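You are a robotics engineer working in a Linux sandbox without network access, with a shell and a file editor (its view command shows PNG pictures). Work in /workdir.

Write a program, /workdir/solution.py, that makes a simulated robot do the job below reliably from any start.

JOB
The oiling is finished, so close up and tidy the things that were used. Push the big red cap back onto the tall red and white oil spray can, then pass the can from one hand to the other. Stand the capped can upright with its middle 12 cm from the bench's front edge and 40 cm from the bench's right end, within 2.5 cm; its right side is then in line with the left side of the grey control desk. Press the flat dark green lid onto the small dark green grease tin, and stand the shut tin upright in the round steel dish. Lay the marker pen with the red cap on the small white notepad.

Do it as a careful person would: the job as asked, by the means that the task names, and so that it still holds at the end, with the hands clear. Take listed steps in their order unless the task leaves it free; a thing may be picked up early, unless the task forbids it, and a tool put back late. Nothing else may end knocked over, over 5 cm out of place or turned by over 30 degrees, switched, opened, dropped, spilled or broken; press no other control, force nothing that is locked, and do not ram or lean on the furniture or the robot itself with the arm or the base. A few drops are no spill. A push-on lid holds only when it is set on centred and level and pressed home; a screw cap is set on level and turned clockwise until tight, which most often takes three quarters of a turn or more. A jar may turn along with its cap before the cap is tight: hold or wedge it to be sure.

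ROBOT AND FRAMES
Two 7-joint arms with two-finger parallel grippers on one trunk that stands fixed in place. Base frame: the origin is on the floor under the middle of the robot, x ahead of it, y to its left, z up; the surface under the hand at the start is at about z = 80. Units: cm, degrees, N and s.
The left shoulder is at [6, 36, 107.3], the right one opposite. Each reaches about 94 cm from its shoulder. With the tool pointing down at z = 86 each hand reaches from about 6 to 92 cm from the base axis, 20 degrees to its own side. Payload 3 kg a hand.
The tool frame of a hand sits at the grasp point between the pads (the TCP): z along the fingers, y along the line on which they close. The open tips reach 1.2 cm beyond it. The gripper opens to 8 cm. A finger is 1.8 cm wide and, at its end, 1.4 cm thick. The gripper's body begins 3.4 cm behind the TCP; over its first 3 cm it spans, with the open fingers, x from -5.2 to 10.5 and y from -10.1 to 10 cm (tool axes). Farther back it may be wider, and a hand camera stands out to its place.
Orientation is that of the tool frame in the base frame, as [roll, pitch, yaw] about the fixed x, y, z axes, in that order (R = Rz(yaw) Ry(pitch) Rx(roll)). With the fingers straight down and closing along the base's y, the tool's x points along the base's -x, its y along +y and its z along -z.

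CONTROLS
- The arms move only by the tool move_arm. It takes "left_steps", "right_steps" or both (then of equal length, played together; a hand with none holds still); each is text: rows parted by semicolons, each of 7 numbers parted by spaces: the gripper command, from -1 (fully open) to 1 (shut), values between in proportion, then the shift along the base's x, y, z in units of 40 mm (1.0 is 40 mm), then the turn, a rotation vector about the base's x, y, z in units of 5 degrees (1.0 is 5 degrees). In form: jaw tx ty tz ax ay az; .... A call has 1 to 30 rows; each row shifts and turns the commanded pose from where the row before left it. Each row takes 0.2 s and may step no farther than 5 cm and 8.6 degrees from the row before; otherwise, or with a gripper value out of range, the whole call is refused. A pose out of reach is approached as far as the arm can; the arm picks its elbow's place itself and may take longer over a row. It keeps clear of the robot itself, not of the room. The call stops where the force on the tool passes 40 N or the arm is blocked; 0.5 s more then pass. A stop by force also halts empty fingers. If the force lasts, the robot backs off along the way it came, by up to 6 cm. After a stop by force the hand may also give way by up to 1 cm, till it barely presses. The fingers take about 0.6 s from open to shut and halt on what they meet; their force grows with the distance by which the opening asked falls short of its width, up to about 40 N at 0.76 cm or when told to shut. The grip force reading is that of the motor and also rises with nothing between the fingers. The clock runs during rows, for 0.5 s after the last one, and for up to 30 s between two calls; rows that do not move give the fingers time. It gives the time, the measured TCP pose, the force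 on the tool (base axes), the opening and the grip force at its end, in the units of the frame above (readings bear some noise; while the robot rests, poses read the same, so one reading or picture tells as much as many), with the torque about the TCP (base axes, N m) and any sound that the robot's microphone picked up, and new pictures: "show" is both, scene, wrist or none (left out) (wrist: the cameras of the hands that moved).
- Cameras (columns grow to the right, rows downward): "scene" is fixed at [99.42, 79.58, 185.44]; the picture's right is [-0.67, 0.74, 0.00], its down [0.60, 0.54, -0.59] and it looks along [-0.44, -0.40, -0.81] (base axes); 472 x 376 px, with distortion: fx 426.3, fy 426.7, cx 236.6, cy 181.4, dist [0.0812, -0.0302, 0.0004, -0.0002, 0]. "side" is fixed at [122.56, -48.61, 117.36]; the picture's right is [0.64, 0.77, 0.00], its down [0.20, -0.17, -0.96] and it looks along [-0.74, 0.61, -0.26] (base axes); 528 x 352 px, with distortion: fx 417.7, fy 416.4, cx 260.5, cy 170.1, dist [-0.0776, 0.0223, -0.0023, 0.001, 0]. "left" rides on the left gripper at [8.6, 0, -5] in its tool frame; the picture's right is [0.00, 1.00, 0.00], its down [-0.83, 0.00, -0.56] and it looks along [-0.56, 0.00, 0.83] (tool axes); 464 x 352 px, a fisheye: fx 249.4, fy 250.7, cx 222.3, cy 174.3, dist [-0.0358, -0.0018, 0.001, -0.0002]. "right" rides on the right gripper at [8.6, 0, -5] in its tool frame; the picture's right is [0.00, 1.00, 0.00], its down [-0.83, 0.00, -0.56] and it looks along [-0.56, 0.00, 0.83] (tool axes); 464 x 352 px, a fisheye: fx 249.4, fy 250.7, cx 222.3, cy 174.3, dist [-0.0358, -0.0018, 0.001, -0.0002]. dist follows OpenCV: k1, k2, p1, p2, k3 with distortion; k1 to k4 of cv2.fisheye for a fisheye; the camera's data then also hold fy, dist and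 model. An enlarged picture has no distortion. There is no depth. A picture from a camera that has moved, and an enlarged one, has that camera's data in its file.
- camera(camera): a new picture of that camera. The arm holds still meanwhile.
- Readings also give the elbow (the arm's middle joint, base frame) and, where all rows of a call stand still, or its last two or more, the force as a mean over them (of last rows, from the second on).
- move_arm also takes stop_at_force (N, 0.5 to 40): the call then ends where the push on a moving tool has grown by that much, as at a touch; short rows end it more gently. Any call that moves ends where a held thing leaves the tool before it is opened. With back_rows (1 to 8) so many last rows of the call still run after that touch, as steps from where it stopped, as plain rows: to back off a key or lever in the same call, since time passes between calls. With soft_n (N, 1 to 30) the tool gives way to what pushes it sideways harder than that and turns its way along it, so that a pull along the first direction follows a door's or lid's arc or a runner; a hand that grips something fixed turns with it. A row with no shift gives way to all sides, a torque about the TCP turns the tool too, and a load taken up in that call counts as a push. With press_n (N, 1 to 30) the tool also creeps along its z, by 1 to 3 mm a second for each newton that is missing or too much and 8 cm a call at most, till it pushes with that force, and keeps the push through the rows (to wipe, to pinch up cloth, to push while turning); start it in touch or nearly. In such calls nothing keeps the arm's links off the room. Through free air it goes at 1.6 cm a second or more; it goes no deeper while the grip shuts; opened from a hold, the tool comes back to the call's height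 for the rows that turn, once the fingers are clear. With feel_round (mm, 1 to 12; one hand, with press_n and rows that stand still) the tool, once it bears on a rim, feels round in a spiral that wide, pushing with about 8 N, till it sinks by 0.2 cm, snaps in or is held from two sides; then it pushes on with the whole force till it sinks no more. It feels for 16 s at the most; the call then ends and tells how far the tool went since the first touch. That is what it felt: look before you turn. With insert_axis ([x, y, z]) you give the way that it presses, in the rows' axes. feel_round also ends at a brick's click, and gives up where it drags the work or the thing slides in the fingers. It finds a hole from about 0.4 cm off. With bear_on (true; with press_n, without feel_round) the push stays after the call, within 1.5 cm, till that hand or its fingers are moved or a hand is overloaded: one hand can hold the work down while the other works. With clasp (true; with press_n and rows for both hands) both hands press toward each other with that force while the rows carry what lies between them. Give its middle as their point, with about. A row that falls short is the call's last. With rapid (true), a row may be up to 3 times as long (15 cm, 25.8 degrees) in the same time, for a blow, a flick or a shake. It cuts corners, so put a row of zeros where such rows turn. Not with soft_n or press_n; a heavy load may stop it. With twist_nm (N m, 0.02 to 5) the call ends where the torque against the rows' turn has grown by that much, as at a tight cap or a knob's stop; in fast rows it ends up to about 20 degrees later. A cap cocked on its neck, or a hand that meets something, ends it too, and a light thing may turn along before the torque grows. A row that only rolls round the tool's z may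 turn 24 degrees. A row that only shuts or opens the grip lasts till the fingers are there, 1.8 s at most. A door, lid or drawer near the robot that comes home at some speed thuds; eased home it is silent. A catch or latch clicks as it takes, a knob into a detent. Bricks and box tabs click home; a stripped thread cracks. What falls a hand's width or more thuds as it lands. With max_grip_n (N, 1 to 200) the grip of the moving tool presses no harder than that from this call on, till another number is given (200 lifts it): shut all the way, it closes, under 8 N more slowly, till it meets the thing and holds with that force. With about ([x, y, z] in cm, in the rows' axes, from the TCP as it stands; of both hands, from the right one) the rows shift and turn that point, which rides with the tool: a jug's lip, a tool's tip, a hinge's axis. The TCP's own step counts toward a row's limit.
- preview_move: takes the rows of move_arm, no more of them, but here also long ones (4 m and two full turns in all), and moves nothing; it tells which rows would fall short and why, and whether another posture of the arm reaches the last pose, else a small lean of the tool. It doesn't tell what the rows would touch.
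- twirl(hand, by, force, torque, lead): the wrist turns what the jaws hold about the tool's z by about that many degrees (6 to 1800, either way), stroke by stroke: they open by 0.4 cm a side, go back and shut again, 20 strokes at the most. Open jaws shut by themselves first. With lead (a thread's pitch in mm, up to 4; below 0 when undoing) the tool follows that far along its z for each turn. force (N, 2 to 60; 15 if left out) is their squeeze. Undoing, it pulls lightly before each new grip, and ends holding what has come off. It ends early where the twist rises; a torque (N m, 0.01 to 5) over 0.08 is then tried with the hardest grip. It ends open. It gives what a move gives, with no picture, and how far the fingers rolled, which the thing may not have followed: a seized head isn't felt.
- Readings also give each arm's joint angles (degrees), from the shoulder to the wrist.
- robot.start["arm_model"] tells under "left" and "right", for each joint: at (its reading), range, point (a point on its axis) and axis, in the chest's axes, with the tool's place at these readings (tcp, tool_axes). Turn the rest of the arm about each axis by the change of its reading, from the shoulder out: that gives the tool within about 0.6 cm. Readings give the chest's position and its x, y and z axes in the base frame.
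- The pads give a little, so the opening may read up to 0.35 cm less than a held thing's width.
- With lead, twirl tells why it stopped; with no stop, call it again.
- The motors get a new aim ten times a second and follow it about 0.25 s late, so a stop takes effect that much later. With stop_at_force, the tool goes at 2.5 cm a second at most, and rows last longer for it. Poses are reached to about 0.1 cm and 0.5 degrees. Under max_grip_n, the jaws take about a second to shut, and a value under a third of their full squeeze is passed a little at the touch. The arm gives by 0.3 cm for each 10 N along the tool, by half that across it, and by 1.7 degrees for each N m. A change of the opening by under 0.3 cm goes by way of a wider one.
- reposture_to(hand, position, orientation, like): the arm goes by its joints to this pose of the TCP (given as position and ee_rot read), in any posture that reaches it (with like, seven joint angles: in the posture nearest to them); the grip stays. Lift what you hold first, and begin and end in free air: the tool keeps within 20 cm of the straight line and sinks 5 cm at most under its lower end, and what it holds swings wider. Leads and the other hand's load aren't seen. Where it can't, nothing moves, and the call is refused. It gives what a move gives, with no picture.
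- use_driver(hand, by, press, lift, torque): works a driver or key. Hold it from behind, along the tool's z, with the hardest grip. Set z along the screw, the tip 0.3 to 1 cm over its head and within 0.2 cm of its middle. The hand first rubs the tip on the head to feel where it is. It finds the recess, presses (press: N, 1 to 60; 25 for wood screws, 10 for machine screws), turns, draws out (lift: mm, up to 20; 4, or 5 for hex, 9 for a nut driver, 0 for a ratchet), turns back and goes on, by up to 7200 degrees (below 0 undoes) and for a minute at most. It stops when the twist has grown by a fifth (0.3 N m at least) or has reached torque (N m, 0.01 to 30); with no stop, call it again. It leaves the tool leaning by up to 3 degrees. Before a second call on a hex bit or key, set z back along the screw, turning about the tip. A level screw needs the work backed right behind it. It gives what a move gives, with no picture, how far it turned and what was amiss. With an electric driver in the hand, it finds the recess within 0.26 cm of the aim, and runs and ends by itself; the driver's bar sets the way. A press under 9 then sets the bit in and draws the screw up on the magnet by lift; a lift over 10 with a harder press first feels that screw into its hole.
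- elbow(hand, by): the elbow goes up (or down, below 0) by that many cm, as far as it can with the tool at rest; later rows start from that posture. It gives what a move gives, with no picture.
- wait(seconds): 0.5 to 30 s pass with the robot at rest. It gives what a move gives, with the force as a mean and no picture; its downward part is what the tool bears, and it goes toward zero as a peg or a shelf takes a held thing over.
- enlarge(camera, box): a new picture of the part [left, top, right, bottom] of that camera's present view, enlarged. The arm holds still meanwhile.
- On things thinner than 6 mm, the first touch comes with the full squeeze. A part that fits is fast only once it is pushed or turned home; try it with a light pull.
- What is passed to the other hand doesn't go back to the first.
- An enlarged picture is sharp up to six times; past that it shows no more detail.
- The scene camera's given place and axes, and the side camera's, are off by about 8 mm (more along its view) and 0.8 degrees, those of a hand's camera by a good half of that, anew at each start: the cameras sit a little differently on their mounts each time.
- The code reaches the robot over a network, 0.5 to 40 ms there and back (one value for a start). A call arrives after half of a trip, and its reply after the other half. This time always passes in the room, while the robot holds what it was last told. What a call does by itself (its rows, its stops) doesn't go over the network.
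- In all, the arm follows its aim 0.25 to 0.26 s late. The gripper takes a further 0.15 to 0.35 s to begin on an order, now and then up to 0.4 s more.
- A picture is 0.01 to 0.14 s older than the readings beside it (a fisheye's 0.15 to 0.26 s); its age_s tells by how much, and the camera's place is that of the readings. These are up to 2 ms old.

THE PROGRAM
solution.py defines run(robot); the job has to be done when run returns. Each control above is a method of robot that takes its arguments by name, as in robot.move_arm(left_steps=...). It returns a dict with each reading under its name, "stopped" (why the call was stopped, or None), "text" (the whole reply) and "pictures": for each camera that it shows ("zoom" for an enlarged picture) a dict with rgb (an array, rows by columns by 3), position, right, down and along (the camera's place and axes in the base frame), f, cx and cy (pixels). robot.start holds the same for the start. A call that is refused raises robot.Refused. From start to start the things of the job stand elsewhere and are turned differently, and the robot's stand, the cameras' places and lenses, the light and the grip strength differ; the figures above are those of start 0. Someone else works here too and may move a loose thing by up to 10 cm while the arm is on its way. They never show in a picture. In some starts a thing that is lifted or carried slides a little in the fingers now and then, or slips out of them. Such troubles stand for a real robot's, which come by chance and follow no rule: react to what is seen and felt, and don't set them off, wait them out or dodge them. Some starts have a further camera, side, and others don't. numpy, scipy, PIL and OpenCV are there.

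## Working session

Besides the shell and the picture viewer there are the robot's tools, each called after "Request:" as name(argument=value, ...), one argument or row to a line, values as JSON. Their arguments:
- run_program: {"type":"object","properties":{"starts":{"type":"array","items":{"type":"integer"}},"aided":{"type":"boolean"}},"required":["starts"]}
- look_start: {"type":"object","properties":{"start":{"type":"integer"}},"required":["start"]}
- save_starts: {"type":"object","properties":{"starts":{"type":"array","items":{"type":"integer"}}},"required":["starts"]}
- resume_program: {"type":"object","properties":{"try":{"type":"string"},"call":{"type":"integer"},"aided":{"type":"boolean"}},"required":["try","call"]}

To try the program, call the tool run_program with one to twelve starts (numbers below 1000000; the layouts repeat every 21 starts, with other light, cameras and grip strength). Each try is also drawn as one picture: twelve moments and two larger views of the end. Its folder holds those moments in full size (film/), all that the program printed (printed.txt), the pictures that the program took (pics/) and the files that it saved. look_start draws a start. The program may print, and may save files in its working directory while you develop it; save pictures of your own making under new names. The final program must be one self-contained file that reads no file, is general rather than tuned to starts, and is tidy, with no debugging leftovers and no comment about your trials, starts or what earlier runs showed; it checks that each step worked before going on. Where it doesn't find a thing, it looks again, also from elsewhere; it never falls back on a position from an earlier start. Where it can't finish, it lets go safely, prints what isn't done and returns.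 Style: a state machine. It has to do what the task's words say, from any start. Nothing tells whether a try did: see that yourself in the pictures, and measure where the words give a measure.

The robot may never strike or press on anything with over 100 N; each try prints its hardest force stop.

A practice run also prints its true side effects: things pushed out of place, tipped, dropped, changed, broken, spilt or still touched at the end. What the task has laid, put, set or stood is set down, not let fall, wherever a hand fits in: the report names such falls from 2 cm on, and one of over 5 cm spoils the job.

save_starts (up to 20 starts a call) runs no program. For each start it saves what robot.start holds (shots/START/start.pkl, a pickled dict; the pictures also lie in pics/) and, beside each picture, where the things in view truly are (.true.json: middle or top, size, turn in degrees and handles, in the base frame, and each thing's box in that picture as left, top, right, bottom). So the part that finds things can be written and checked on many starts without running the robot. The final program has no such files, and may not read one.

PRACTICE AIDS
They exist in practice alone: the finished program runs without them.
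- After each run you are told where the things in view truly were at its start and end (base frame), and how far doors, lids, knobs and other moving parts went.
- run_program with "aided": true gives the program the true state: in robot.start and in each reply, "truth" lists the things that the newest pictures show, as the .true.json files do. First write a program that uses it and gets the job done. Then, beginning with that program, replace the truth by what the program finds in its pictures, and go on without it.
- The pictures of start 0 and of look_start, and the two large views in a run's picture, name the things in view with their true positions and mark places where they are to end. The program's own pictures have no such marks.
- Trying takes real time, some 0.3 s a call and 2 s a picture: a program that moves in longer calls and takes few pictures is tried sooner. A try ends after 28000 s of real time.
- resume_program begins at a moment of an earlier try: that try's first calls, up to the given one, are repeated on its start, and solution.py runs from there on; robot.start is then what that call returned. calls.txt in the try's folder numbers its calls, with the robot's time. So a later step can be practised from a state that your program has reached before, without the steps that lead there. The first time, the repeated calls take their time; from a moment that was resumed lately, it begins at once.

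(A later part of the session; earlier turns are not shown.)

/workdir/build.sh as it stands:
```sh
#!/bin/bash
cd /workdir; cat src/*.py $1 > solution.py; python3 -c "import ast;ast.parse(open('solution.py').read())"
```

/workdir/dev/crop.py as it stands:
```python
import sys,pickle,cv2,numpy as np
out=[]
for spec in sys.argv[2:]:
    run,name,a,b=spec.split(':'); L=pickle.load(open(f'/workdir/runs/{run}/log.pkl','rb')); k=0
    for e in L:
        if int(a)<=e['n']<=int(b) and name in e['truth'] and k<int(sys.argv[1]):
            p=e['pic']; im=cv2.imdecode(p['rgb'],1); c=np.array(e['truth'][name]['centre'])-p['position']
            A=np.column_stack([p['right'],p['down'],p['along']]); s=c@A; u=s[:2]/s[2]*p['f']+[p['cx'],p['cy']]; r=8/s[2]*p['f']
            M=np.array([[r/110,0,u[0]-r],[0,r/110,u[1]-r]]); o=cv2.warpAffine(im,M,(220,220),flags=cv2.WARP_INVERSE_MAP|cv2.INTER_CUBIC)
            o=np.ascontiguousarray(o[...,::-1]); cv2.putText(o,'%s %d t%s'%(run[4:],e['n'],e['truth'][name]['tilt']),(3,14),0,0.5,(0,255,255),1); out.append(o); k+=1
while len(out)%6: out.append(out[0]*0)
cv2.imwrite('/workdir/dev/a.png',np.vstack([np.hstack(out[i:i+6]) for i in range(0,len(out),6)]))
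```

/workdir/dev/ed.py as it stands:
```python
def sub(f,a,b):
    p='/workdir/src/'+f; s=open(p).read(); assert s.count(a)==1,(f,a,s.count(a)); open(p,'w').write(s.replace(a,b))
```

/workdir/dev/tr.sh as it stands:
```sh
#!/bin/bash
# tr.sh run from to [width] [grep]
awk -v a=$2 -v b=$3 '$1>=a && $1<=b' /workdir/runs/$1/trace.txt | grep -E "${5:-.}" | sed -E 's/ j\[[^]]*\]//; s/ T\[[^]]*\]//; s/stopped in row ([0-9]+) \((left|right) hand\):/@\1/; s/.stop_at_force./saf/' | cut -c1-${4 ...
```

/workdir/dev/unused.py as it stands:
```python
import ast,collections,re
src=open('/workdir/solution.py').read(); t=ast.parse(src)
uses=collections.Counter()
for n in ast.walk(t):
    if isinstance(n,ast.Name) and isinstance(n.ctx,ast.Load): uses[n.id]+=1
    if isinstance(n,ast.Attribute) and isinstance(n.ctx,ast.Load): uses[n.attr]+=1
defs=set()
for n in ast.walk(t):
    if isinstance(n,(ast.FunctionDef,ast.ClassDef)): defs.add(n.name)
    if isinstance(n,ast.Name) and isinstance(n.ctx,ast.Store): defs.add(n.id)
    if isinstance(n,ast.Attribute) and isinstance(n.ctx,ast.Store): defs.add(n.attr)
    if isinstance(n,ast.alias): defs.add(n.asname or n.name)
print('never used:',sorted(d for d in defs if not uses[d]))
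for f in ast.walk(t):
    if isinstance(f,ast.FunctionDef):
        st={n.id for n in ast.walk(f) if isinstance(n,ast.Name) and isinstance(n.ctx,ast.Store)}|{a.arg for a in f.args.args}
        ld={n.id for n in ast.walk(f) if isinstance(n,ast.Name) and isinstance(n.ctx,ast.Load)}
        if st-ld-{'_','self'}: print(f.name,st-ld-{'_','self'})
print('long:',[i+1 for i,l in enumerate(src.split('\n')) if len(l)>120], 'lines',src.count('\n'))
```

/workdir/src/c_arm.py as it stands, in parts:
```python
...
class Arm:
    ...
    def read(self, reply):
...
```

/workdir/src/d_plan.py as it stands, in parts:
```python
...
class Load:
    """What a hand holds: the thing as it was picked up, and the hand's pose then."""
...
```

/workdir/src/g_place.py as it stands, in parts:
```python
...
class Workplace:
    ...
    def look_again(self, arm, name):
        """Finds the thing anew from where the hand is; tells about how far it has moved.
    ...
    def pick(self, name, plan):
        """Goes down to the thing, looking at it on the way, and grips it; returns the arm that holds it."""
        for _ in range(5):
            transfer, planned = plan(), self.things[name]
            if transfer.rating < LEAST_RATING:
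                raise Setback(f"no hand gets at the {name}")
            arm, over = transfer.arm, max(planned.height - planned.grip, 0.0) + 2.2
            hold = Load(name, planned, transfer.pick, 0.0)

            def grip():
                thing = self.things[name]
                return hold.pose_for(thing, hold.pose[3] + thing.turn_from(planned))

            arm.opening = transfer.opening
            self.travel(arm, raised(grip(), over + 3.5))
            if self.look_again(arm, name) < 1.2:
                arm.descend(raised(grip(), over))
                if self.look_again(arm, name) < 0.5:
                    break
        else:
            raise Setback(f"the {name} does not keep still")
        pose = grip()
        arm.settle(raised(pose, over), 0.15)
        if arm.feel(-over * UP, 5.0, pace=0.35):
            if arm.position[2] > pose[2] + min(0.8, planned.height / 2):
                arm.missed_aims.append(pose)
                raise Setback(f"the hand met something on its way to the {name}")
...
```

```bash
cd /workdir && dev/tr.sh 044_start12 88 215 150 'seen'; echo; dev/tr.sh 044_start12 500 540 170; echo;  dev/tr.sh 044_start2 88 160 150 'seen|close'; echo;  dev/tr.sh 044_start5 60 120 150 'seen|close'; python3 dev/crop.py 12 044_start12:cap:120:160 044_start12:cap:500:520
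```

```text
88   seen dish [0.27 0.27], pad [0.1  0.41], cap [-0.12 -0.79] tilt 33 PERCHED, can [ 0.07 -0.11], tin [0.18 0.55], pen [0.21 0.27], lid [-0.13  0.27]
91   seen cap [0.06 0.36] tilt 33 PERCHED missing []
95   seen cap [-0.04 -0.62] tilt 33 PERCHED missing []
98   seen cap [0.11 0.43] tilt 33 PERCHED missing []
102   seen cap [0.11 0.43] tilt 33 PERCHED missing ['cap']
122   seen dish [0.34 0.25], pad [0.1  0.38], cap [-0.11 -0.74] tilt 33 PERCHED, can [ 0.07 -0.11], tin [0.18 0.53], pen [0.16 0.25], lid [-0.11  0.27
125   seen cap [0.11 0.41] tilt 33 PERCHED missing []
129   seen cap [-0.01 -0.64] tilt 33 PERCHED missing []
132   seen cap [0.09 0.41] tilt 33 PERCHED missing []
136   seen cap [-0.09 -0.67] tilt 33 PERCHED missing []
139   seen cap [0.11 0.38] tilt 33 PERCHED missing []
143   seen cap [ 0.01 -0.74] tilt 33 PERCHED missing []
146   seen cap [0.04 0.38] tilt 33 PERCHED missing []
150   seen cap [ 0.01 -0.67] tilt 33 PERCHED missing []
153   seen cap [0.11 0.41] tilt 33 PERCHED missing []
157   seen cap [ 0.04 -0.77] tilt 33 PERCHED missing []
177   seen dish [-0.08 -0.04], pad [0.15 0.36], cap [-0.13 -0.81] tilt 33 PERCHED, can [ 0.07 -0.11], tin [0.23 0.53], pen [0.23 0.22], lid [-0.13  0.
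180   seen cap [0.05 0.34] tilt 33 PERCHED missing []
184   seen cap [ 0.05 -0.73] tilt 33 PERCHED missing []
187   seen cap [0.1  0.39] tilt 33 PERCHED missing []
191   seen cap [ 0.02 -0.68] tilt 33 PERCHED missing []
194   seen cap [0.1  0.44] tilt 33 PERCHED missing []
198   seen cap [-0.05 -0.66] tilt 33 PERCHED missing []
201   seen cap [0.07 0.39] tilt 33 PERCHED missing []
205   seen cap [ 0.07 -0.76] tilt 33 PERCHED missing []
208   seen cap [0.1  0.37] tilt 33 PERCHED missing []
212   seen cap [-0.1  -0.61] tilt 33 PERCHED missing []

500 t723.2 survey/_look_round/look_round l n1  -> [66.9, 42.45, 113.23] [-179.9, -26.0, -179.6] w7.99 F[-0.12, 0.14, -0.06]  
501 pic left survey/_look_round/look_round
501   seen dish [-0.08 -0.02], pad [0.12 0.38], cap [ 0.16 -0.27] tilt 33 PERCHED, can [ 0.07 -0.11], tin [0.2  0.55], pen [0.16 0.25], lid [-0.09  0.27] missing []
502 t734.8 make_room/pick/travel/move l n18  -> [76.18, 27.27, 103.22] [180.0, -0.2, 75.2] w7.99 F[-0.4, 0.3, 0.0]  
503 t735.5 make_room/pick/look_again l n1  -> [76.17, 27.27, 103.24] [180.0, -0.2, 75.2] w7.99 F[0.11, -0.26, -0.14]  
504 pic left make_room/pick/look_again
504   seen cap [0.14 0.56] tilt 33 PERCHED missing []
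505 t736.4 make_room/pick/descend/move l n1  -> [76.13, 28.17, 103.16] [180.0, -0.2, 75.2] w7.99 F[-0.3, -0.2, 1.0]  
506 t738.4 make_room/pick/descend/feel l n7 {saf: 5.0} -> [76.26, 28.1, 99.74] [180.0, -0.2, 75.2] w7.99 F[1.1, -0.5, -0.2]  
507 t739.1 make_room/pick/look_again l n1  -> [76.24, 28.14, 99.74] [180.0, -0.2, 75.2] w7.99 F[0.27, 0.07, 0.0]  
508 pic left make_room/pick/look_again
508   seen cap [0.14 0.56] tilt 33 PERCHED missing ['cap']
509 t740.0 make_room/pick/settle l n1  -> [76.45, 28.05, 99.78] [-179.9, -0.2, 75.2] w7.99 F[-0.6, 0.3, -0.1]  
510 t743.4 make_room/pick/feel l n14 {saf: 5.0} -> [76.37, 28.09, 95.31] [180.0, -0.2, 75.2] w7.99 F[0.4, -0.3, 0.5]  
511 t744.1 make_room/pick/settle l n1  -> [76.41, 27.97, 95.09] [180.0, -0.2, 75.2] w7.99 F[0.2, 0.3, 0.2]  
512 t745.9 make_room/pick/close/set_opening l n1  -> [76.41, 27.98, 95.1] [180.0, -0.2, 75.2] w6.42 F[-0.15, 0.03, 0.03]  
512   route cap 4.7s (76 28 h13.0) (76 28 h13.0) (76 28 h20.3) (76 28 h20.3) (76 28 h21.8) (73 30 h21.8) (73 30 h21.8) (71 31 h21.8) (71 31 h12.8) (70 32 h12.8) (70 32 h1
513 t756.0 make_room/put/travel/move l n24  -> [70.87, 31.46, 98.36] [-179.9, -0.4, 130.6] w6.42 F[-0.3, 0.9, 0.0]  
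514 t759.6 make_room/put/travel/move l n15  -> [66.39, 34.22, 86.19] [-179.9, -0.3, 135.5] w6.42 F[-0.3, 0.4, 0.5]  
515 t762.9 make_room/put/set_down/lower/feel l n21 {saf: 3.0} -> [66.36, 34.24, 83.46] [-179.9, -0.4, 135.5] w6.42 F[0.4, -0.3, -0.8] @14 touch 
516 t764.0 make_room/put/set_down/lower/let_go/set_opening l n1  -> [66.36, 34.24, 83.46] [-179.9, -0.4, 135.5] w8.00 F[0.18, 0.01, -0.2]  
517 t765.4 make_room/put/set_down/rise/move l n4  -> [66.36, 34.22, 90.05] [-179.9, -0.4, 135.5] w8.00 F[0.6, 0.3, 0.2]  
518 t766.1 make_room/put/set_down/rise/look_again l n1  -> [66.37, 34.22, 90.05] [-179.9, -0.4, 135.5] w8.00 F[0.11, 0.17, -0.12]  
519 pic left make_room/put/set_down/rise/look_again
519   seen cap [-0.05 -0.05] missing []
520 t769.0 cap_can/pick/travel/move l n7  -> [66.77, 33.78, 101.01] [179.9, -0.2, 149.8] w8.00 F[0.8, 0.3, 0.4]  
521 t769.8 cap_can/pick/travel/descend/move l n1  -> [66.77, 33.79, 101.01] [179.9, -0.2, 149.7] w8.00 F[0.0, 0.9, 0.2]  
522 t774.7 cap_can/pick/travel/descend/feel l n22 {saf: 5.0} -> [66.76, 33.72, 90.19] [179.9, -0.2, 149.6] w8.00 F[-0.2, -0.9, 0.3]  
523 t775.5 cap_can/pick/look_again l n1  -> [66.75, 33.73, 90.2] [179.9, -0.2, 149.7] w8.00 F[-0.17, 0.11, -0.06]  
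524 pic left cap_can/pick/look_again
524   seen cap [-0.08 -0.05] missing []
525 t776.4 cap_can/pick/descend/move l n1  -> [66.76, 33.74, 90.2] [179.9, -0.2, 149.7] w8.00 F[1.0, 0.8, 0.2]  
526 t778.3 cap_can/pick/descend/feel l n7 {saf: 5.0} -> [66.74, 33.81, 86.68] [179.9, -0.2, 149.6] w8.00 F[-0.1, 0.2, 0.7]  
527 t779.1 cap_can/pick/look_again l n1  -> [66.74, 33.81, 86.7] [179.9, -0.2, 149.7] w8.00 F[-0.05, -0.02, -0.15]  
528 pic left cap_can/pick/look_again
528   seen cap [-0.05 -0.05] missing []
529 t782.6 cap_can/pick/feel l n14 {saf: 5.0} -> [66.76, 33.79, 82.22] [179.9, -0.2, 149.7] w8.00 F[0.4, 0.1, -1.7]  
530 t784.2 cap_can/pick/close/set_opening l n1  -> [66.76, 33.78, 82.19] [179.9, -0.1, 149.7] w6.52 F[-0.12, 0.05, -0.02]  
530   route cap 1.3s (67 34 h0.0) (67 34 h0.0) (67 34 h4.2) (68 33 h4.2) (68 33 h5.2) (68 33 h5.2) (68 33 h12.7) (70 31 h12.7) (70 31 h21.7) (76 25 h21.7) (76 25 h21.0)
531 t790.9 cap_can/_inj_bring/bring/travel/move l n24  -> [70.19, 30.71, 102.02] [179.9, -0.2, 149.7] w6.52 F[0.4, 0.3, -0.6]  
532 t793.0 cap_can/_inj_bring/bring/travel/move l n8  -> [75.81, 25.31, 103.18] [179.9, -0.2, 149.7] w6.52 F[-0.6, -0.4, 0.5]  
533 t793.8 cap_can/_inj_bring/bring/look_again l n1  -> [75.81, 25.31, 103.2] [179.9, -0.2, 149.7] w6.52 F[-0.15, -0.31, -0.04]  
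534 pic left cap_can/_inj_bring/bring/look_again held err [-0.01 -0.01  0.09] tilt 0
534   seen can [ 0.05 -0.11] missing []
535 t794.9 cap_can/move l n2  -> [75.74, 25.26, 100.89] [179.9, -0.1, 149.7] w6.52 F[0.3, 0.3, -0.5]  
536 t795.9 cap_can/creep l n2  -> [75.74, 25.25, 100.87] [179.9, -0.1, 149.7] w6.52 F[0.04, -0.12, 0.05]  
537 t796.6 cap_can/creep l n1  -> [75.84, 25.27, 100.56] [179.9, -0.1, 149.6] w6.52 F[-0.6, 1.1, -0.1]  
538 t797.4 cap_can/creep l n1  -> [75.72, 25.38, 100.16] [179.9, -0.2, 149.7] w6.52 F[0.3, 0.2, -1.0]  
539 t798.1 cap_can/creep l n1  -> [75.74, 25.22, 99.76] [179.9, -0.2, 149.6] w6.52 F[-0.7, 0.5, -0.2]  
540 t798.9 cap_can/creep l n1  -> [75.69, 25.22, 99.44] [179.9, -0.1, 149.7] w6.52 F[0.4, 0.4, 0.0]  

88   seen dish [-0.13 -0.47], pad [-0.12 -0.21], cap [0.64 1.4 ] tilt 29 PERCHED, can [ 0.1  -0.13], tin [-0.13 -0.46], pen [ 0.07 -0.44], lid [-0.08 
91   seen cap [-0.28  0.28] tilt 29 PERCHED missing []
94   seen cap [-0.51  0.2 ] tilt 29 PERCHED missing []
98   seen cap [ 0.12 -0.1 ] tilt 29 PERCHED missing []
101   seen cap [-0.28 -0.05] tilt 29 PERCHED missing []
105   seen cap [ 0.59 -0.62] tilt 29 PERCHED missing []
108   seen cap [-0.28  0.2 ] tilt 29 PERCHED missing []
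111   seen cap [-0.51  0.2 ] tilt 29 PERCHED missing []
115   seen cap [ 0.09 -0.2 ] tilt 29 PERCHED missing []
135   seen dish [-0.1  -0.44], pad [-0.1  -0.21], cap [0.67 1.4 ] tilt 29 PERCHED, can [ 0.1  -0.13], tin [-0.06 -0.44], pen [ 0.15 -0.39], lid [-0.01
138   seen cap [-0.26  0.3 ] tilt 29 PERCHED missing []
141   seen cap [-0.36  0.1 ] tilt 29 PERCHED missing []
145   seen cap [ 0.72 -0.42] tilt 29 PERCHED missing []
148   seen cap [ 0.22 -0.3 ] tilt 29 PERCHED missing []
152   seen cap [ 0.49 -0.42] tilt 29 PERCHED missing []
155 t254.0 make_room/pick/close/set_opening l n1  -> [72.97, 24.97, 95.26] [-179.8, 0.0, 150.1] w6.48 F[-0.4, 0.23, 2.71]  

66   seen dish [0.4  0.21], pad [0.36 0.13], cap [-0.04 -0.77] tilt 41 PERCHED, can [0.04 0.  ], tin [ 0.15 -0.34], pen [ 0.29 -0.57], lid [0.25 0.16]
69   seen cap [0.01 0.  ] tilt 41 PERCHED missing []
73   seen cap [0.01 0.  ] tilt 41 PERCHED missing ['cap']
94   seen dish [0.02 0.01], pad [0.39 0.11], cap [-0.11 -0.72] tilt 41 PERCHED, can [0.04 0.  ], tin [0.   0.11], pen [ 0.32 -0.57], lid [0.25 0.16] m
97   seen cap [0.09 0.06] tilt 41 PERCHED missing []
101   seen cap [0.07 0.01] tilt 41 PERCHED missing []
104 t175.2 make_room/pick/close/set_opening l n1  -> [73.89, 26.49, 95.85] [180.0, 0.0, -135.0] w6.59 F[0.05, -0.13, 0.07]  
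112   seen cap [-0.01 -0.02] missing []
117   seen cap [0.07 0.01] missing []
```

View /workdir/dev/a.png

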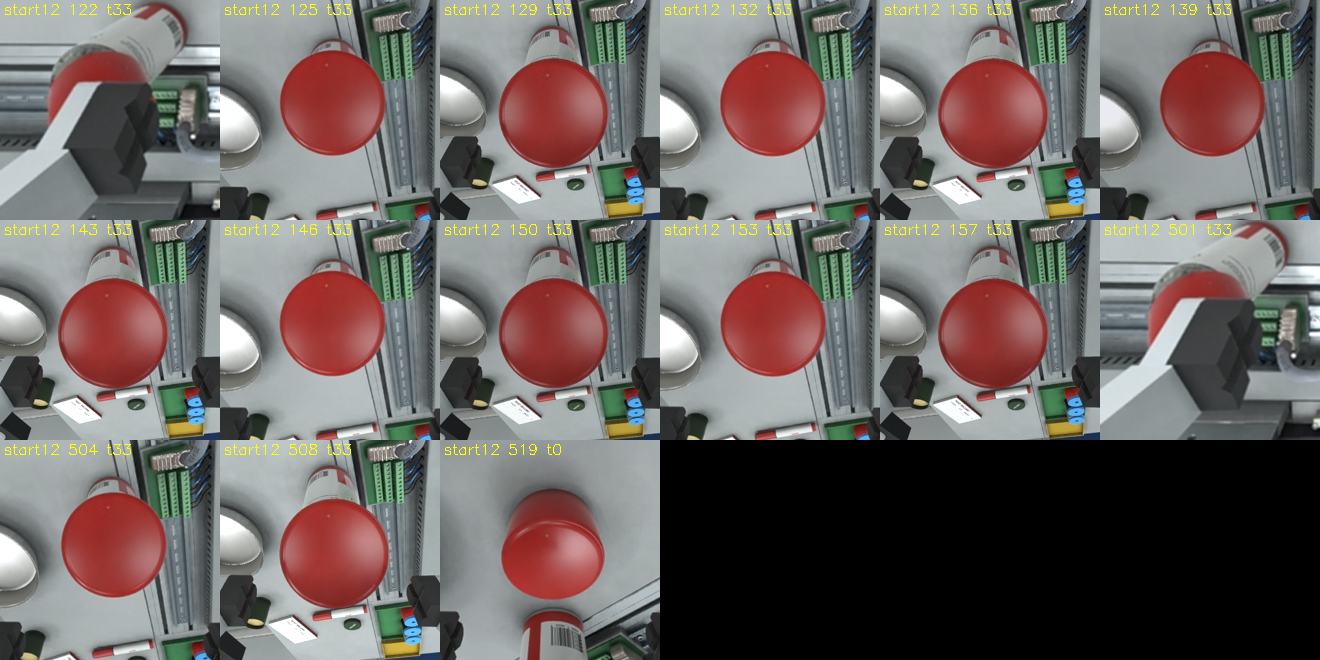

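```bash
cd /workdir && python3 - <<'E'
exec(open('/workdir/dev/ed.py').read())
sub('g_place.py','''            hold = Load(name, planned, transfer.pick, 0.0)
''','''            hold = Load(name, planned, transfer.pick, 0.0)
            doubt = 1.0 if planned.perched else 0.0         # what hangs aslant is seen less exactly
''')
sub('g_place.py','''            if self.look_again(arm, name) < 1.2:
''','''            if self.look_again(arm, name) < 1.2 + doubt:
''')
sub('g_place.py','''                if self.look_again(arm, name) < 0.5:
''','''                if self.look_again(arm, name) < 0.5 + doubt:
''')
E
./build.sh && python3 dev/unused.py; ./build.sh dev/hook.py
```

```text
never used: ['_']
long: [] lines 1749
```

```bash
cd /workdir && ./build.sh && rm -rf dev/old/src9 && cp -r src dev/old/src9 && cp solution.py dev/old/solution_v9_plain.py && grep -c "development" solution.py; md5sum solution.py
```

```text
0
84237722307909c5ee9ef64323493296  solution.py
```

Request:
run_program(
  starts=[117,118,119,120,121,122,123,124,125,126,127,128],
)

```text
start 117: the program ran to its end; ended at 385 s after 231 calls; force stops 0; side effects: none; picture: runs/045_start117/film.png
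truly, at the start (base frame, cm): penetrating oil can middle [75.7, 25.4, 88.1], turned 79.0 degrees; front of the bench top [63.2, 40.0, 80.0], turned -90.0 degrees; grease tin middle [52.7, 0.8, 82.5], turned 6.0 degrees; parts dish top [56.2, 21.3, 81.4], turned -32.0 degrees; marker pen middle [70.0, -6.9, 80.9], turned -178.0 degrees; pad of test records middle [55.9, -13.1, 80.4], turned -77.0 degrees; steel parts dish middle [56.2, 21.3, 82.1], turned -32.0 degrees; grease tin lid middle [72.0, -2.0, 80.5], turned -90.0 degrees; end cap middle [86.5, -15.6, 82.9], turned -50.0 degrees; end cap middle [86.7, -10.7, 82.9], turned -90.0 degrees; end cap middle [86.7, -20.7, 82.9], turned -10.0 degrees; tray of finished cylinders middle [84.2, -15.5, 80.6], turned -90.0 degrees; finished cylinder middle [86.5, -15.6, 81.5], turned -50.0 degrees; finished cylinder middle [86.7, -10.7, 81.5], turned -90.0 degrees; finished cylinder middle [86.7, -20.7, 81.5], turned -10.0 degrees; lid middle [70.0, 40.0, 82.3], turned -90.0 degrees
truly, at the end (base frame, cm): penetrating oil can middle [61.0, 0.1, 88.1], turned 39.0 degrees; front of the bench top [63.2, 40.0, 80.0], turned -90.0 degrees; grease tin middle [55.9, 21.4, 83.9], turned 6.0 degrees; parts dish top [56.2, 21.3, 81.4], turned -32.0 degrees; marker pen middle [55.9, -13.1, 81.7], turned 103.0 degrees; pad of test records middle [55.9, -13.1, 80.4], turned -77.0 degrees; grease tin lid middle [55.9, 21.4, 86.2], turned -46.0 degrees; steel parts dish middle [56.2, 21.3, 82.1], turned -32.0 degrees
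truly, parts that move: upper coils slides from 0 (shut) to 8 (open) mm: 0 at the start, 0 to 0 on the way, 0 at the end; spring feeder slide slides from 0 (shut) to 66 (open) mm: 0 at the start, 0 to 0 on the way, 0 at the end
The job is done.

start 118: the program ran to its end; ended at 335 s after 213 calls; force stops 0; side effects: none; picture: runs/045_start118/film.png
truly, at the start (base frame, cm): penetrating oil can middle [70.5, 14.3, 88.1], turned 140.0 degrees; front of the bench top [58.2, 30.0, 80.0], turned -90.0 degrees; grease tin middle [55.9, -0.7, 82.5], turned -100.0 degrees; parts dish top [52.3, 14.3, 81.4], turned 148.0 degrees; marker pen middle [68.0, -26.0, 80.9], turned -90.0 degrees; pad of test records middle [52.1, -23.8, 80.4], turned -160.0 degrees; steel parts dish middle [52.3, 14.3, 82.1], turned 148.0 degrees; lid middle [65.0, 30.0, 82.3], turned -90.0 degrees; grease tin lid middle [67.0, -12.0, 80.5], turned -90.0 degrees; end cap middle [81.5, -25.6, 82.9], turned -50.0 degrees; end cap middle [81.7, -30.6, 82.9], turned -10.0 degrees; end cap middle [81.7, -20.6, 82.9], turned -90.0 degrees; tray of finished cylinders middle [79.2, -25.5, 80.6], turned -90.0 degrees; finished cylinder middle [81.5, -25.6, 81.5], turned -50.0 degrees; finished cylinder middle [81.7, -30.6, 81.5], turned -10.0 degrees; finished cylinder middle [81.7, -20.6, 81.5], turned -90.0 degrees
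truly, at the end (base frame, cm): penetrating oil can middle [55.8, -9.9, 88.1], turned 81.0 degrees; front of the bench top [58.2, 30.0, 80.0], turned -90.0 degrees; grease tin middle [52.4, 14.3, 83.9], turned -41.0 degrees; parts dish top [52.3, 14.3, 81.4], turned 148.0 degrees; marker pen middle [52.0, -23.7, 81.7], turned -159.0 degrees; pad of test records middle [52.1, -23.8, 80.4], turned -160.0 degrees; grease tin lid middle [52.4, 14.3, 86.2], turned -16.0 degrees; lid middle [55.8, -9.8, 95.4], turned -165.0 degrees; steel parts dish middle [52.3, 14.3, 82.1], turned 148.0 degrees
truly, parts that move: spring feeder slide slides from 0 (shut) to 66 (open) mm: 0 at the start, 0 to 0 on the way, 0 at the end; cap pusher slides from 0 (shut) to 83 (open) mm: 0 at the start, 0 to 0 on the way, 0 at the end; upper coils slides from 0 (shut) to 8 (open) mm: 0 at the start, 0 to 0 on the way, 0 at the end
The job is done.

start 119: the program ran to its end; ended at 433 s after 257 calls; force stops 0; side effects: none; picture: runs/045_start119/film.png
truly, at the start (base frame, cm): penetrating oil can middle [66.2, 28.0, 88.1], turned -90.0 degrees; front of the bench top [58.2, 40.0, 80.0], turned -90.0 degrees; grease tin middle [63.6, 5.4, 82.5], turned -56.0 degrees; parts dish top [52.9, 25.9, 81.4], turned 175.0 degrees; marker pen middle [68.0, -16.0, 80.9], turned -90.0 degrees; pad of test records middle [50.2, -15.2, 80.4], turned -60.0 degrees; steel parts dish middle [52.9, 25.9, 82.1], turned 175.0 degrees; lid middle [65.0, 40.0, 82.3], turned -90.0 degrees; grease tin lid middle [67.0, -2.0, 80.5], turned -90.0 degrees; end cap middle [81.7, -10.7, 82.9], turned -90.0 degrees; end cap middle [81.5, -15.6, 82.9], turned -50.0 degrees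; end cap middle [81.7, -20.7, 82.9], turned -10.0 degrees; finished cylinder middle [81.7, -10.7, 81.5], turned -90.0 degrees; finished cylinder middle [81.5, -15.6, 81.5], turned -50.0 degrees; tray of finished cylinders middle [79.2, -15.5, 80.6], turned -90.0 degrees; finished cylinder middle [81.7, -20.7, 81.5], turned -10.0 degrees
truly, at the end (base frame, cm): penetrating oil can middle [56.2, 0.0, 88.1], turned -150.0 degrees; front of the bench top [58.2, 40.0, 80.0], turned -90.0 degrees; grease tin middle [52.8, 26.2, 83.9], turned 62.0 degrees; parts dish top [52.9, 25.9, 81.4], turned 175.0 degrees; marker pen middle [50.2, -15.2, 81.7], turned -60.0 degrees; pad of test records middle [50.2, -15.2, 80.4], turned -60.0 degrees; grease tin lid middle [52.8, 26.2, 86.2], turned 70.0 degrees; steel parts dish middle [52.9, 25.9, 82.1], turned 175.0 degrees
truly, parts that move: spring feeder slide slides from 0 (shut) to 66 (open) mm: 0 at the start, 0 to 0 on the way, 0 at the end; upper coils slides from 0 (shut) to 8 (open) mm: 0 at the start, 0 to 0 on the way, 0 at the end
make_room: the lid slipped out of the right hand
The job is done.

start 120: the program ran to its end; ended at 391 s after 223 calls; force stops 0; side effects: none; picture: runs/045_start120/film.png
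truly, at the start (base frame, cm): penetrating oil can middle [74.9, 20.6, 88.1], turned 24.0 degrees; front of the bench top [63.2, 35.0, 80.0], turned -90.0 degrees; grease tin middle [74.3, 11.4, 82.5], turned 172.0 degrees; parts dish top [61.2, 12.0, 81.4], turned -90.0 degrees; marker pen middle [70.3, -21.1, 80.9], turned -74.0 degrees; pad of test records middle [55.8, -20.6, 80.4], turned -3.0 degrees; grease tin lid middle [72.0, -7.0, 80.5], turned -90.0 degrees; steel parts dish middle [61.2, 12.0, 82.1], turned -90.0 degrees; end cap middle [86.7, -15.6, 82.9], turned -90.0 degrees; end cap middle [86.5, -20.6, 82.9], turned -50.0 degrees; tray of finished cylinders middle [84.2, -20.5, 80.6], turned -90.0 degrees; finished cylinder middle [86.7, -15.6, 81.5], turned -90.0 degrees; finished cylinder middle [86.5, -20.6, 81.5], turned -50.0 degrees; end cap middle [86.7, -25.6, 82.9], turned -10.0 degrees; finished cylinder middle [86.7, -25.6, 81.5], turned -10.0 degrees; lid middle [70.0, 35.0, 82.3], turned -90.0 degrees
truly, at the end (base frame, cm): penetrating oil can middle [61.5, -5.4, 88.1], turned -6.0 degrees; front of the bench top [63.2, 35.0, 80.0], turned -90.0 degrees; grease tin middle [61.0, 12.1, 83.9], turned 157.0 degrees; parts dish top [61.2, 12.0, 81.4], turned -90.0 degrees; marker pen middle [55.6, -20.5, 81.7], turned 177.0 degrees; pad of test records middle [55.8, -20.6, 80.4], turned -3.0 degrees
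truly, parts that move: spring feeder slide slides from 0 (shut) to 66 (open) mm: 0 at the start, 0 to 0 on the way, 0 at the end; upper coils slides from 0 (shut) to 8 (open) mm: 0 at the start, 0 to 0 on the way, 0 at the end
The job is done.

start 121: the program ran to its end; ended at 553 s after 314 calls; force stops 0; side effects: none; picture: runs/045_start121/film.png
truly, at the start (base frame, cm): penetrating oil can middle [80.2, 23.7, 88.1], turned 51.0 degrees; front of the bench top [68.2, 35.0, 80.0], turned -90.0 degrees; grease tin middle [75.4, 11.2, 82.5], turned -123.0 degrees; parts dish top [62.5, 15.3, 81.4], turned -5.0 degrees; marker pen middle [78.0, -21.0, 80.9], turned -90.0 degrees; pad of test records middle [68.7, -20.8, 80.4], turned -173.0 degrees; steel parts dish middle [62.5, 15.3, 82.1], turned -5.0 degrees; lid middle [75.0, 35.0, 82.3], turned -90.0 degrees; grease tin lid middle [77.0, -7.0, 80.5], turned -90.0 degrees; end cap middle [91.5, -20.6, 82.9], turned -50.0 degrees; end cap middle [91.7, -25.6, 82.9], turned -10.0 degrees; end cap middle [91.7, -15.6, 82.9], turned -90.0 degrees; tray of finished cylinders middle [89.2, -20.5, 80.6], turned -90.0 degrees
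truly, at the end (base frame, cm): penetrating oil can middle [66.7, -4.6, 88.1], turned -49.0 degrees; front of the bench top [68.2, 35.0, 80.0], turned -90.0 degrees; grease tin middle [62.2, 15.4, 83.9], turned -124.0 degrees; parts dish top [62.5, 15.3, 81.4], turned -5.0 degrees; marker pen middle [69.7, -20.8, 81.7], turned -175.0 degrees; pad of test records middle [69.6, -20.9, 80.4], turned -175.0 degrees; grease tin lid middle [62.2, 15.4, 86.2], turned -156.0 degrees
truly, parts that move: upper coils slides from 0 (shut) to 8 (open) mm: 0 at the start, 0 to 0 on the way, 0 at the end; spring feeder slide slides from 0 (shut) to 66 (open) mm: 0 at the start, 0 to 0 on the way, 0 at the end
make_room: the lid slipped out of the right hand
make_room: the pen slipped out of the right hand
The job is done.

start 122: the program ran to its end; ended at 356 s after 214 calls; force stops 0; side effects: none; picture: runs/045_start122/film.png
truly, at the start (base frame, cm): penetrating oil can middle [72.3, 22.6, 88.1], turned 133.0 degrees; front of the bench top [63.2, 35.0, 80.0], turned -90.0 degrees; grease tin middle [75.6, 3.2, 82.5], turned -143.0 degrees; parts dish top [56.0, 11.7, 81.4], turned 20.0 degrees; marker pen middle [72.3, -18.7, 80.9], turned -69.0 degrees; pad of test records middle [57.2, -20.5, 80.4], turned -106.0 degrees; grease tin lid middle [72.0, -7.0, 80.5], turned -90.0 degrees; steel parts dish middle [56.0, 11.7, 82.1], turned 20.0 degrees; end cap middle [86.5, -20.6, 82.9], turned -50.0 degrees; end cap middle [86.7, -15.6, 82.9], turned -90.0 degrees; lid middle [70.0, 35.0, 82.3], turned -90.0 degrees; tray of finished cylinders middle [84.2, -20.5, 80.6], turned -90.0 degrees; end cap middle [86.7, -25.6, 82.9],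 turned -10.0 degrees; finished cylinder middle [86.5, -20.6, 81.5], turned -50.0 degrees; finished cylinder middle [86.7, -15.6, 81.5], turned -90.0 degrees; finished cylinder middle [86.7, -25.6, 81.5], turned -10.0 degrees
truly, at the end (base frame, cm): penetrating oil can middle [61.2, -4.8, 88.1], turned 74.0 degrees; front of the bench top [63.2, 35.0, 80.0], turned -90.0 degrees; grease tin middle [55.8, 11.6, 83.9], turned -144.0 degrees; parts dish top [56.0, 11.7, 81.4], turned 20.0 degrees; marker pen middle [57.5, -20.4, 81.7], turned 74.0 degrees; pad of test records middle [57.2, -20.5, 80.4], turned -106.0 degrees; grease tin lid middle [55.8, 11.6, 86.2], turned 30.0 degrees
truly, parts that move: spring feeder slide slides from 0 (shut) to 66 (open) mm: 0 at the start, 0 to 0 on the way, 0 at the end; upper coils slides from 0 (shut) to 8 (open) mm: 0 at the start, 0 to 0 on the way, 0 at the end
The job is done.

start 123: the program ran to its end; ended at 408 s after 243 calls; force stops 0; side effects: none; picture: runs/045_start123/film.png
truly, at the start (base frame, cm): penetrating oil can middle [80.9, 28.7, 88.1], turned 111.0 degrees; front of the bench top [68.2, 40.0, 80.0], turned -90.0 degrees; grease tin middle [79.1, 9.6, 82.5], turned 180.0 degrees; parts dish top [60.0, 21.5, 81.4], turned 99.0 degrees; marker pen middle [76.8, -16.1, 80.9], turned -129.0 degrees; pad of test records middle [66.2, -15.0, 80.4], turned -90.0 degrees; steel parts dish middle [60.0, 21.5, 82.1], turned 99.0 degrees
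truly, at the end (base frame, cm): penetrating oil can middle [66.4, -0.3, 88.1], turned 11.0 degrees; front of the bench top [68.2, 40.0, 80.0], turned -90.0 degrees; grease tin middle [59.8, 21.4, 83.9], turned -180.0 degrees; parts dish top [60.0, 21.5, 81.4], turned 99.0 degrees; marker pen middle [66.2, -15.1, 81.7], turned -90.0 degrees; pad of test records middle [66.2, -15.0, 80.4], turned -90.0 degrees; grease tin lid middle [59.8, 21.4, 86.2], turned -105.0 degrees; steel parts dish middle [60.0, 21.5, 82.1], turned 99.0 degrees
truly, parts that move: upper coils slides from 0 (shut) to 8 (open) mm: 0 at the start, 0 to 0 on the way, 0 at the end; spring feeder slide slides from 0 (shut) to 66 (open) mm: 0 at the start, 0 to 0 on the way, 0 at the end
make_room: the lid slipped out of the left hand
The job is done.

start 124: the program ran to its end; ended at 408 s after 244 calls; force stops 0; side effects: none; picture: runs/045_start124/film.png
truly, at the start (base frame, cm): penetrating oil can middle [71.0, 19.7, 88.1], turned -75.0 degrees; front of the bench top [58.2, 30.0, 80.0], turned -90.0 degrees; grease tin middle [54.1, -0.1, 82.5], turned 68.0 degrees; parts dish top [52.4, 28.8, 81.4], turned 1.0 degrees; marker pen middle [64.1, -25.7, 80.9], turned 71.0 degrees; pad of test records middle [51.1, -23.7, 80.4], turned 36.0 degrees; lid middle [65.0, 30.0, 82.3], turned -90.0 degrees; steel parts dish middle [52.4, 28.8, 82.1], turned 1.0 degrees; grease tin lid middle [67.0, -12.0, 80.5], turned -90.0 degrees; end cap middle [81.7, -20.7, 82.9], turned -90.0 degrees; upper coils middle [92.0, 16.3, 92.9], slid to 0.0 (shut 0.0, open 0.8); end cap middle [81.5, -25.6, 82.9], turned -50.0 degrees; finished cylinder middle [81.7, -20.7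, 81.5], turned -90.0 degrees
truly, at the end (base frame, cm): penetrating oil can middle [56.1, -9.6, 88.1], turned -145.0 degrees; front of the bench top [58.2, 30.0, 80.0], turned -90.0 degrees; grease tin middle [52.3, 28.8, 83.9], turned 112.0 degrees; parts dish top [52.4, 28.8, 81.4], turned 1.0 degrees; marker pen middle [51.2, -23.6, 81.7], turned 36.0 degrees; pad of test records middle [51.1, -23.7, 80.4], turned 36.0 degrees; grease tin lid middle [52.3, 28.8, 86.2], turned 74.0 degrees; steel parts dish middle [52.4, 28.8, 82.1], turned 1.0 degrees; lid middle [56.1, -9.6, 95.3], turned 170.0 degrees
truly, parts that move: upper coils slides from 0 (shut) to 8 (open) mm: 0 at the start, 0 to 0 on the way, 0 at the end; spring feeder slide slides from 0 (shut) to 66 (open) mm: 0 at the start, 0 to 0 on the way, 0 at the end; cap pusher slides from 0 (shut) to 83 (open) mm: 0 at the start, 0 to 0 on the way, 0 at the end
cap_can: the cap slipped out of the left hand
The job is done.

start 125: the program ran to its end; ended at 433 s after 279 calls; force stops 0; side effects: none; picture: runs/045_start125/film.png
truly, at the start (base frame, cm): penetrating oil can middle [75.6, 26.8, 88.1], turned -137.0 degrees; front of the bench top [63.2, 40.0, 80.0], turned -90.0 degrees; grease tin middle [74.6, 15.9, 82.5], turned 82.0 degrees; parts dish top [58.1, 22.5, 81.4], turned -15.0 degrees; marker pen middle [72.8, -13.3, 80.9], turned -101.0 degrees; pad of test records middle [61.2, -13.0, 80.4], turned -133.0 degrees; lid middle [70.0, 40.0, 82.3], turned -90.0 degrees; steel parts dish middle [58.1, 22.5, 82.1], turned -15.0 degrees; grease tin lid middle [72.0, -2.0, 80.5], turned -90.0 degrees
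truly, at the end (base frame, cm): penetrating oil can middle [60.9, 0.0, 88.1], turned 163.0 degrees; front of the bench top [63.2, 40.0, 80.0], turned -90.0 degrees; grease tin middle [57.7, 22.5, 83.9], turned 82.0 degrees; parts dish top [58.1, 22.5, 81.4], turned -15.0 degrees; marker pen middle [61.0, -12.8, 81.7], turned -118.0 degrees; pad of test records middle [61.2, -13.0, 80.4], turned -133.0 degrees; grease tin lid middle [57.7, 22.5, 86.2], turned -135.0 degrees; steel parts dish middle [58.1, 22.5, 82.1], turned -15.0 degrees
truly, parts that move: spring feeder slide slides from 0 (shut) to 66 (open) mm: 0 at the start, 0 to 0 on the way, 0 at the end; upper coils slides from 0 (shut) to 8 (open) mm: 0 at the start, 0 to 0 on the way, 0 at the end
shut_tin: the tin is not seen where it was
The job is done.

start 126: the program ran to its end; ended at 335 s after 214 calls; force stops 0; side effects: none; picture: runs/045_start126/film.png
truly, at the start (base frame, cm): penetrating oil can middle [66.2, 23.0, 88.1], turned -90.0 degrees; front of the bench top [58.2, 35.0, 80.0], turned -90.0 degrees; grease tin middle [68.1, 5.5, 82.5], turned 39.0 degrees; parts dish top [52.3, 11.7, 81.4], turned -176.0 degrees; marker pen middle [68.0, -21.0, 80.9], turned -90.0 degrees; pad of test records middle [55.6, -15.9, 80.4], turned 87.0 degrees; lid middle [65.0, 35.0, 82.3], turned -90.0 degrees; steel parts dish middle [52.3, 11.7, 82.1], turned -176.0 degrees; grease tin lid middle [67.0, -7.0, 80.5], turned -90.0 degrees; end cap middle [81.5, -20.6, 82.9], turned -50.0 degrees; end cap middle [81.7, -15.6, 82.9], turned -90.0 degrees; tray of finished cylinders middle [79.2, -20.5, 80.6], turned -90.0 degrees; end cap middle [81.7, -25.6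, 82.9], turned -10.0 degrees; finished cylinder middle [81.5, -20.6, 81.5], turned -50.0 degrees; finished cylinder middle [81.7, -15.6, 81.5], turned -90.0 degrees; finished cylinder middle [81.7, -25.6, 81.5], turned -10.0 degrees
truly, at the end (base frame, cm): penetrating oil can middle [56.2, -4.8, 88.1], turned -151.0 degrees; front of the bench top [58.2, 35.0, 80.0], turned -90.0 degrees; grease tin middle [52.0, 11.9, 83.9], turned 39.0 degrees; parts dish top [52.3, 11.7, 81.4], turned -176.0 degrees; marker pen middle [55.5, -15.9, 81.7], turned -93.0 degrees; pad of test records middle [55.6, -15.9, 80.4], turned 87.0 degrees; grease tin lid middle [52.0, 11.9, 86.2], turned -150.0 degrees
truly, parts that move: spring feeder slide slides from 0 (shut) to 66 (open) mm: 0 at the start, 0 to 0 on the way, 0 at the end; upper coils slides from 0 (shut) to 8 (open) mm: 0 at the start, 0 to 0 on the way, 0 at the end
The job is done.

start 127: the program ran to its end; ended at 400 s after 238 calls; force stops 0; side effects: none; picture: runs/045_start127/film.png
truly, at the start (base frame, cm): penetrating oil can middle [76.2, 18.0, 88.1], turned -90.0 degrees; front of the bench top [68.2, 30.0, 80.0], turned -90.0 degrees; grease tin middle [74.0, -4.4, 82.5], turned 156.0 degrees; parts dish top [63.3, 11.2, 81.4], turned -98.0 degrees; marker pen middle [78.0, -26.0, 80.9], turned -90.0 degrees; pad of test records middle [61.7, -21.4, 80.4], turned 86.0 degrees; steel parts dish middle [63.3, 11.2, 82.1], turned -98.0 degrees; lid middle [75.0, 30.0, 82.3], turned -90.0 degrees; grease tin lid middle [77.0, -12.0, 80.5], turned -90.0 degrees; end cap middle [91.5, -25.6, 82.9], turned -50.0 degrees; end cap middle [91.7, -30.7, 82.9],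 turned -10.0 degrees
truly, at the end (base frame, cm): penetrating oil can middle [65.7, -9.8, 88.1], turned -150.0 degrees; front of the bench top [68.2, 30.0, 80.0], turned -90.0 degrees; grease tin middle [63.3, 11.2, 83.9], turned 36.0 degrees; parts dish top [63.3, 11.2, 81.4], turned -98.0 degrees; marker pen middle [61.7, -21.4, 81.7], turned -95.0 degrees; pad of test records middle [61.7, -21.4, 80.4], turned 86.0 degrees
truly, parts that move: upper coils slides from 0 (shut) to 8 (open) mm: 0 at the start, 0 to 0 on the way, 0 at the end; spring feeder slide slides from 0 (shut) to 66 (open) mm: 0 at the start, 0 to 0 on the way, 0 at the end
The job is done.

start 128: the program ran to its end; ended at 473 s after 280 calls; force stops 0; side effects: none; picture: runs/045_start128/film.png
truly, at the start (base frame, cm): penetrating oil can middle [74.3, 24.3, 88.1], turned -111.0 degrees; front of the bench top [63.2, 40.0, 80.0], turned -90.0 degrees; grease tin middle [73.7, 5.7, 82.5], turned -139.0 degrees; parts dish top [60.8, 14.9, 81.4], turned -178.0 degrees; marker pen middle [73.0, -16.0, 80.9], turned -90.0 degrees; pad of test records middle [64.1, -16.6, 80.4], turned -111.0 degrees; lid middle [70.0, 40.0, 82.3], turned -90.0 degrees; steel parts dish middle [60.8, 14.9, 82.1], turned -178.0 degrees; grease tin lid middle [72.0, -2.0, 80.5], turned -90.0 degrees
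truly, at the end (base frame, cm): penetrating oil can middle [61.4, 0.0, 88.1], turned 159.0 degrees; front of the bench top [63.2, 40.0, 80.0], turned -90.0 degrees; grease tin middle [60.6, 14.8, 83.9], turned 176.0 degrees; parts dish top [60.8, 14.9, 81.4], turned -178.0 degrees; marker pen middle [64.0, -16.6, 81.7], turned -111.0 degrees; pad of test records middle [64.2, -16.6, 80.4], turned -111.0 degrees; grease tin lid middle [60.6, 14.8, 86.2], turned 152.0 degrees
truly, parts that move: spring feeder slide slides from 0 (shut) to 66 (open) mm: 0 at the start, 0 to 0 on the way, 0 at the end; upper coils slides from 0 (shut) to 8 (open) mm: 0 at the start, 0 to 0 on the way, 0 at the end
cap_can: the cap slipped out of the left hand
The job is done.
```

```bash
cd /workdir && ls runs/045_start120 runs/045_start120/film && python3 - <<'E'
import numpy as np
D={117:((63.2,40),(61.0,0.1),(55.9,21.4),(56.2,21.3),(55.9,-13.1),(55.9,-13.1)),
118:((58.2,30),(55.8,-9.9),(52.4,14.3),(52.3,14.3),(52.0,-23.7),(52.1,-23.8)),
119:((58.2,40),(56.2,0),(52.8,26.2),(52.9,25.9),(50.2,-15.2),(50.2,-15.2)),
120:((63.2,35),(61.5,-5.4),(61.0,12.1),(61.2,12),(55.6,-20.5),(55.8,-20.6)),
121:((68.2,35),(66.7,-4.6),(62.2,15.4),(62.5,15.3),(69.7,-20.8),(69.6,-20.9)),
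122:((63.2,35),(61.2,-4.8),(55.8,11.6),(56,11.7),(57.5,-20.4),(57.2,-20.5)),
123:((68.2,40),(66.4,-.3),(59.8,21.4),(60,21.5),(66.2,-15.1),(66.2,-15)),
124:((58.2,30),(56.1,-9.6),(52.3,28.8),(52.4,28.8),(51.2,-23.6),(51.1,-23.7)),
125:((63.2,40),(60.9,0),(57.7,22.5),(58.1,22.5),(61,-12.8),(61.2,-13)),
126:((58.2,35),(56.2,-4.8),(52,11.9),(52.3,11.7),(55.5,-15.9),(55.6,-15.9)),
127:((68.2,30),(65.7,-9.8),(63.3,11.2),(63.3,11.2),(61.7,-21.4),(61.7,-21.4)),
128:((63.2,40),(61.4,0),(60.6,14.8),(60.8,14.9),(64,-16.6),(64.2,-16.6))}
for s,v in D.items():
    b,c,t,d,p,q=map(np.array,v)
    print(s,'can off %.1f  tin off %.1f  pen off %.1f'%(np.linalg.norm(c-(b+[-2.2,-40])),np.linalg.norm(t-d),np.linalg.norm(p-q)))
E
```

```text
runs/045_start120:
calls.txt
film
film.png
pics
printed.txt
solution.py

runs/045_start120/film:
00_0s.png
01_19s.png
02_37s.png
03_79s.png
04_101s.png
05_127s.png
06_150s.png
07_188s.png
08_230s.png
09_292s.png
10_348s.png
11_391s.png
117 can off 0.1  tin off 0.3  pen off 0.0
118 can off 0.2  tin off 0.1  pen off 0.1
119 can off 0.2  tin off 0.3  pen off 0.0
120 can off 0.6  tin off 0.2  pen off 0.2
121 can off 0.8  tin off 0.3  pen off 0.1
122 can off 0.3  tin off 0.2  pen off 0.3
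123 can off 0.5  tin off 0.2  pen off 0.1
124 can off 0.4  tin off 0.1  pen off 0.1
125 can off 0.1  tin off 0.4  pen off 0.3
126 can off 0.3  tin off 0.4  pen off 0.1
127 can off 0.4  tin off 0.0  pen off 0.0
128 can off 0.4  tin off 0.2  pen off 0.2
```

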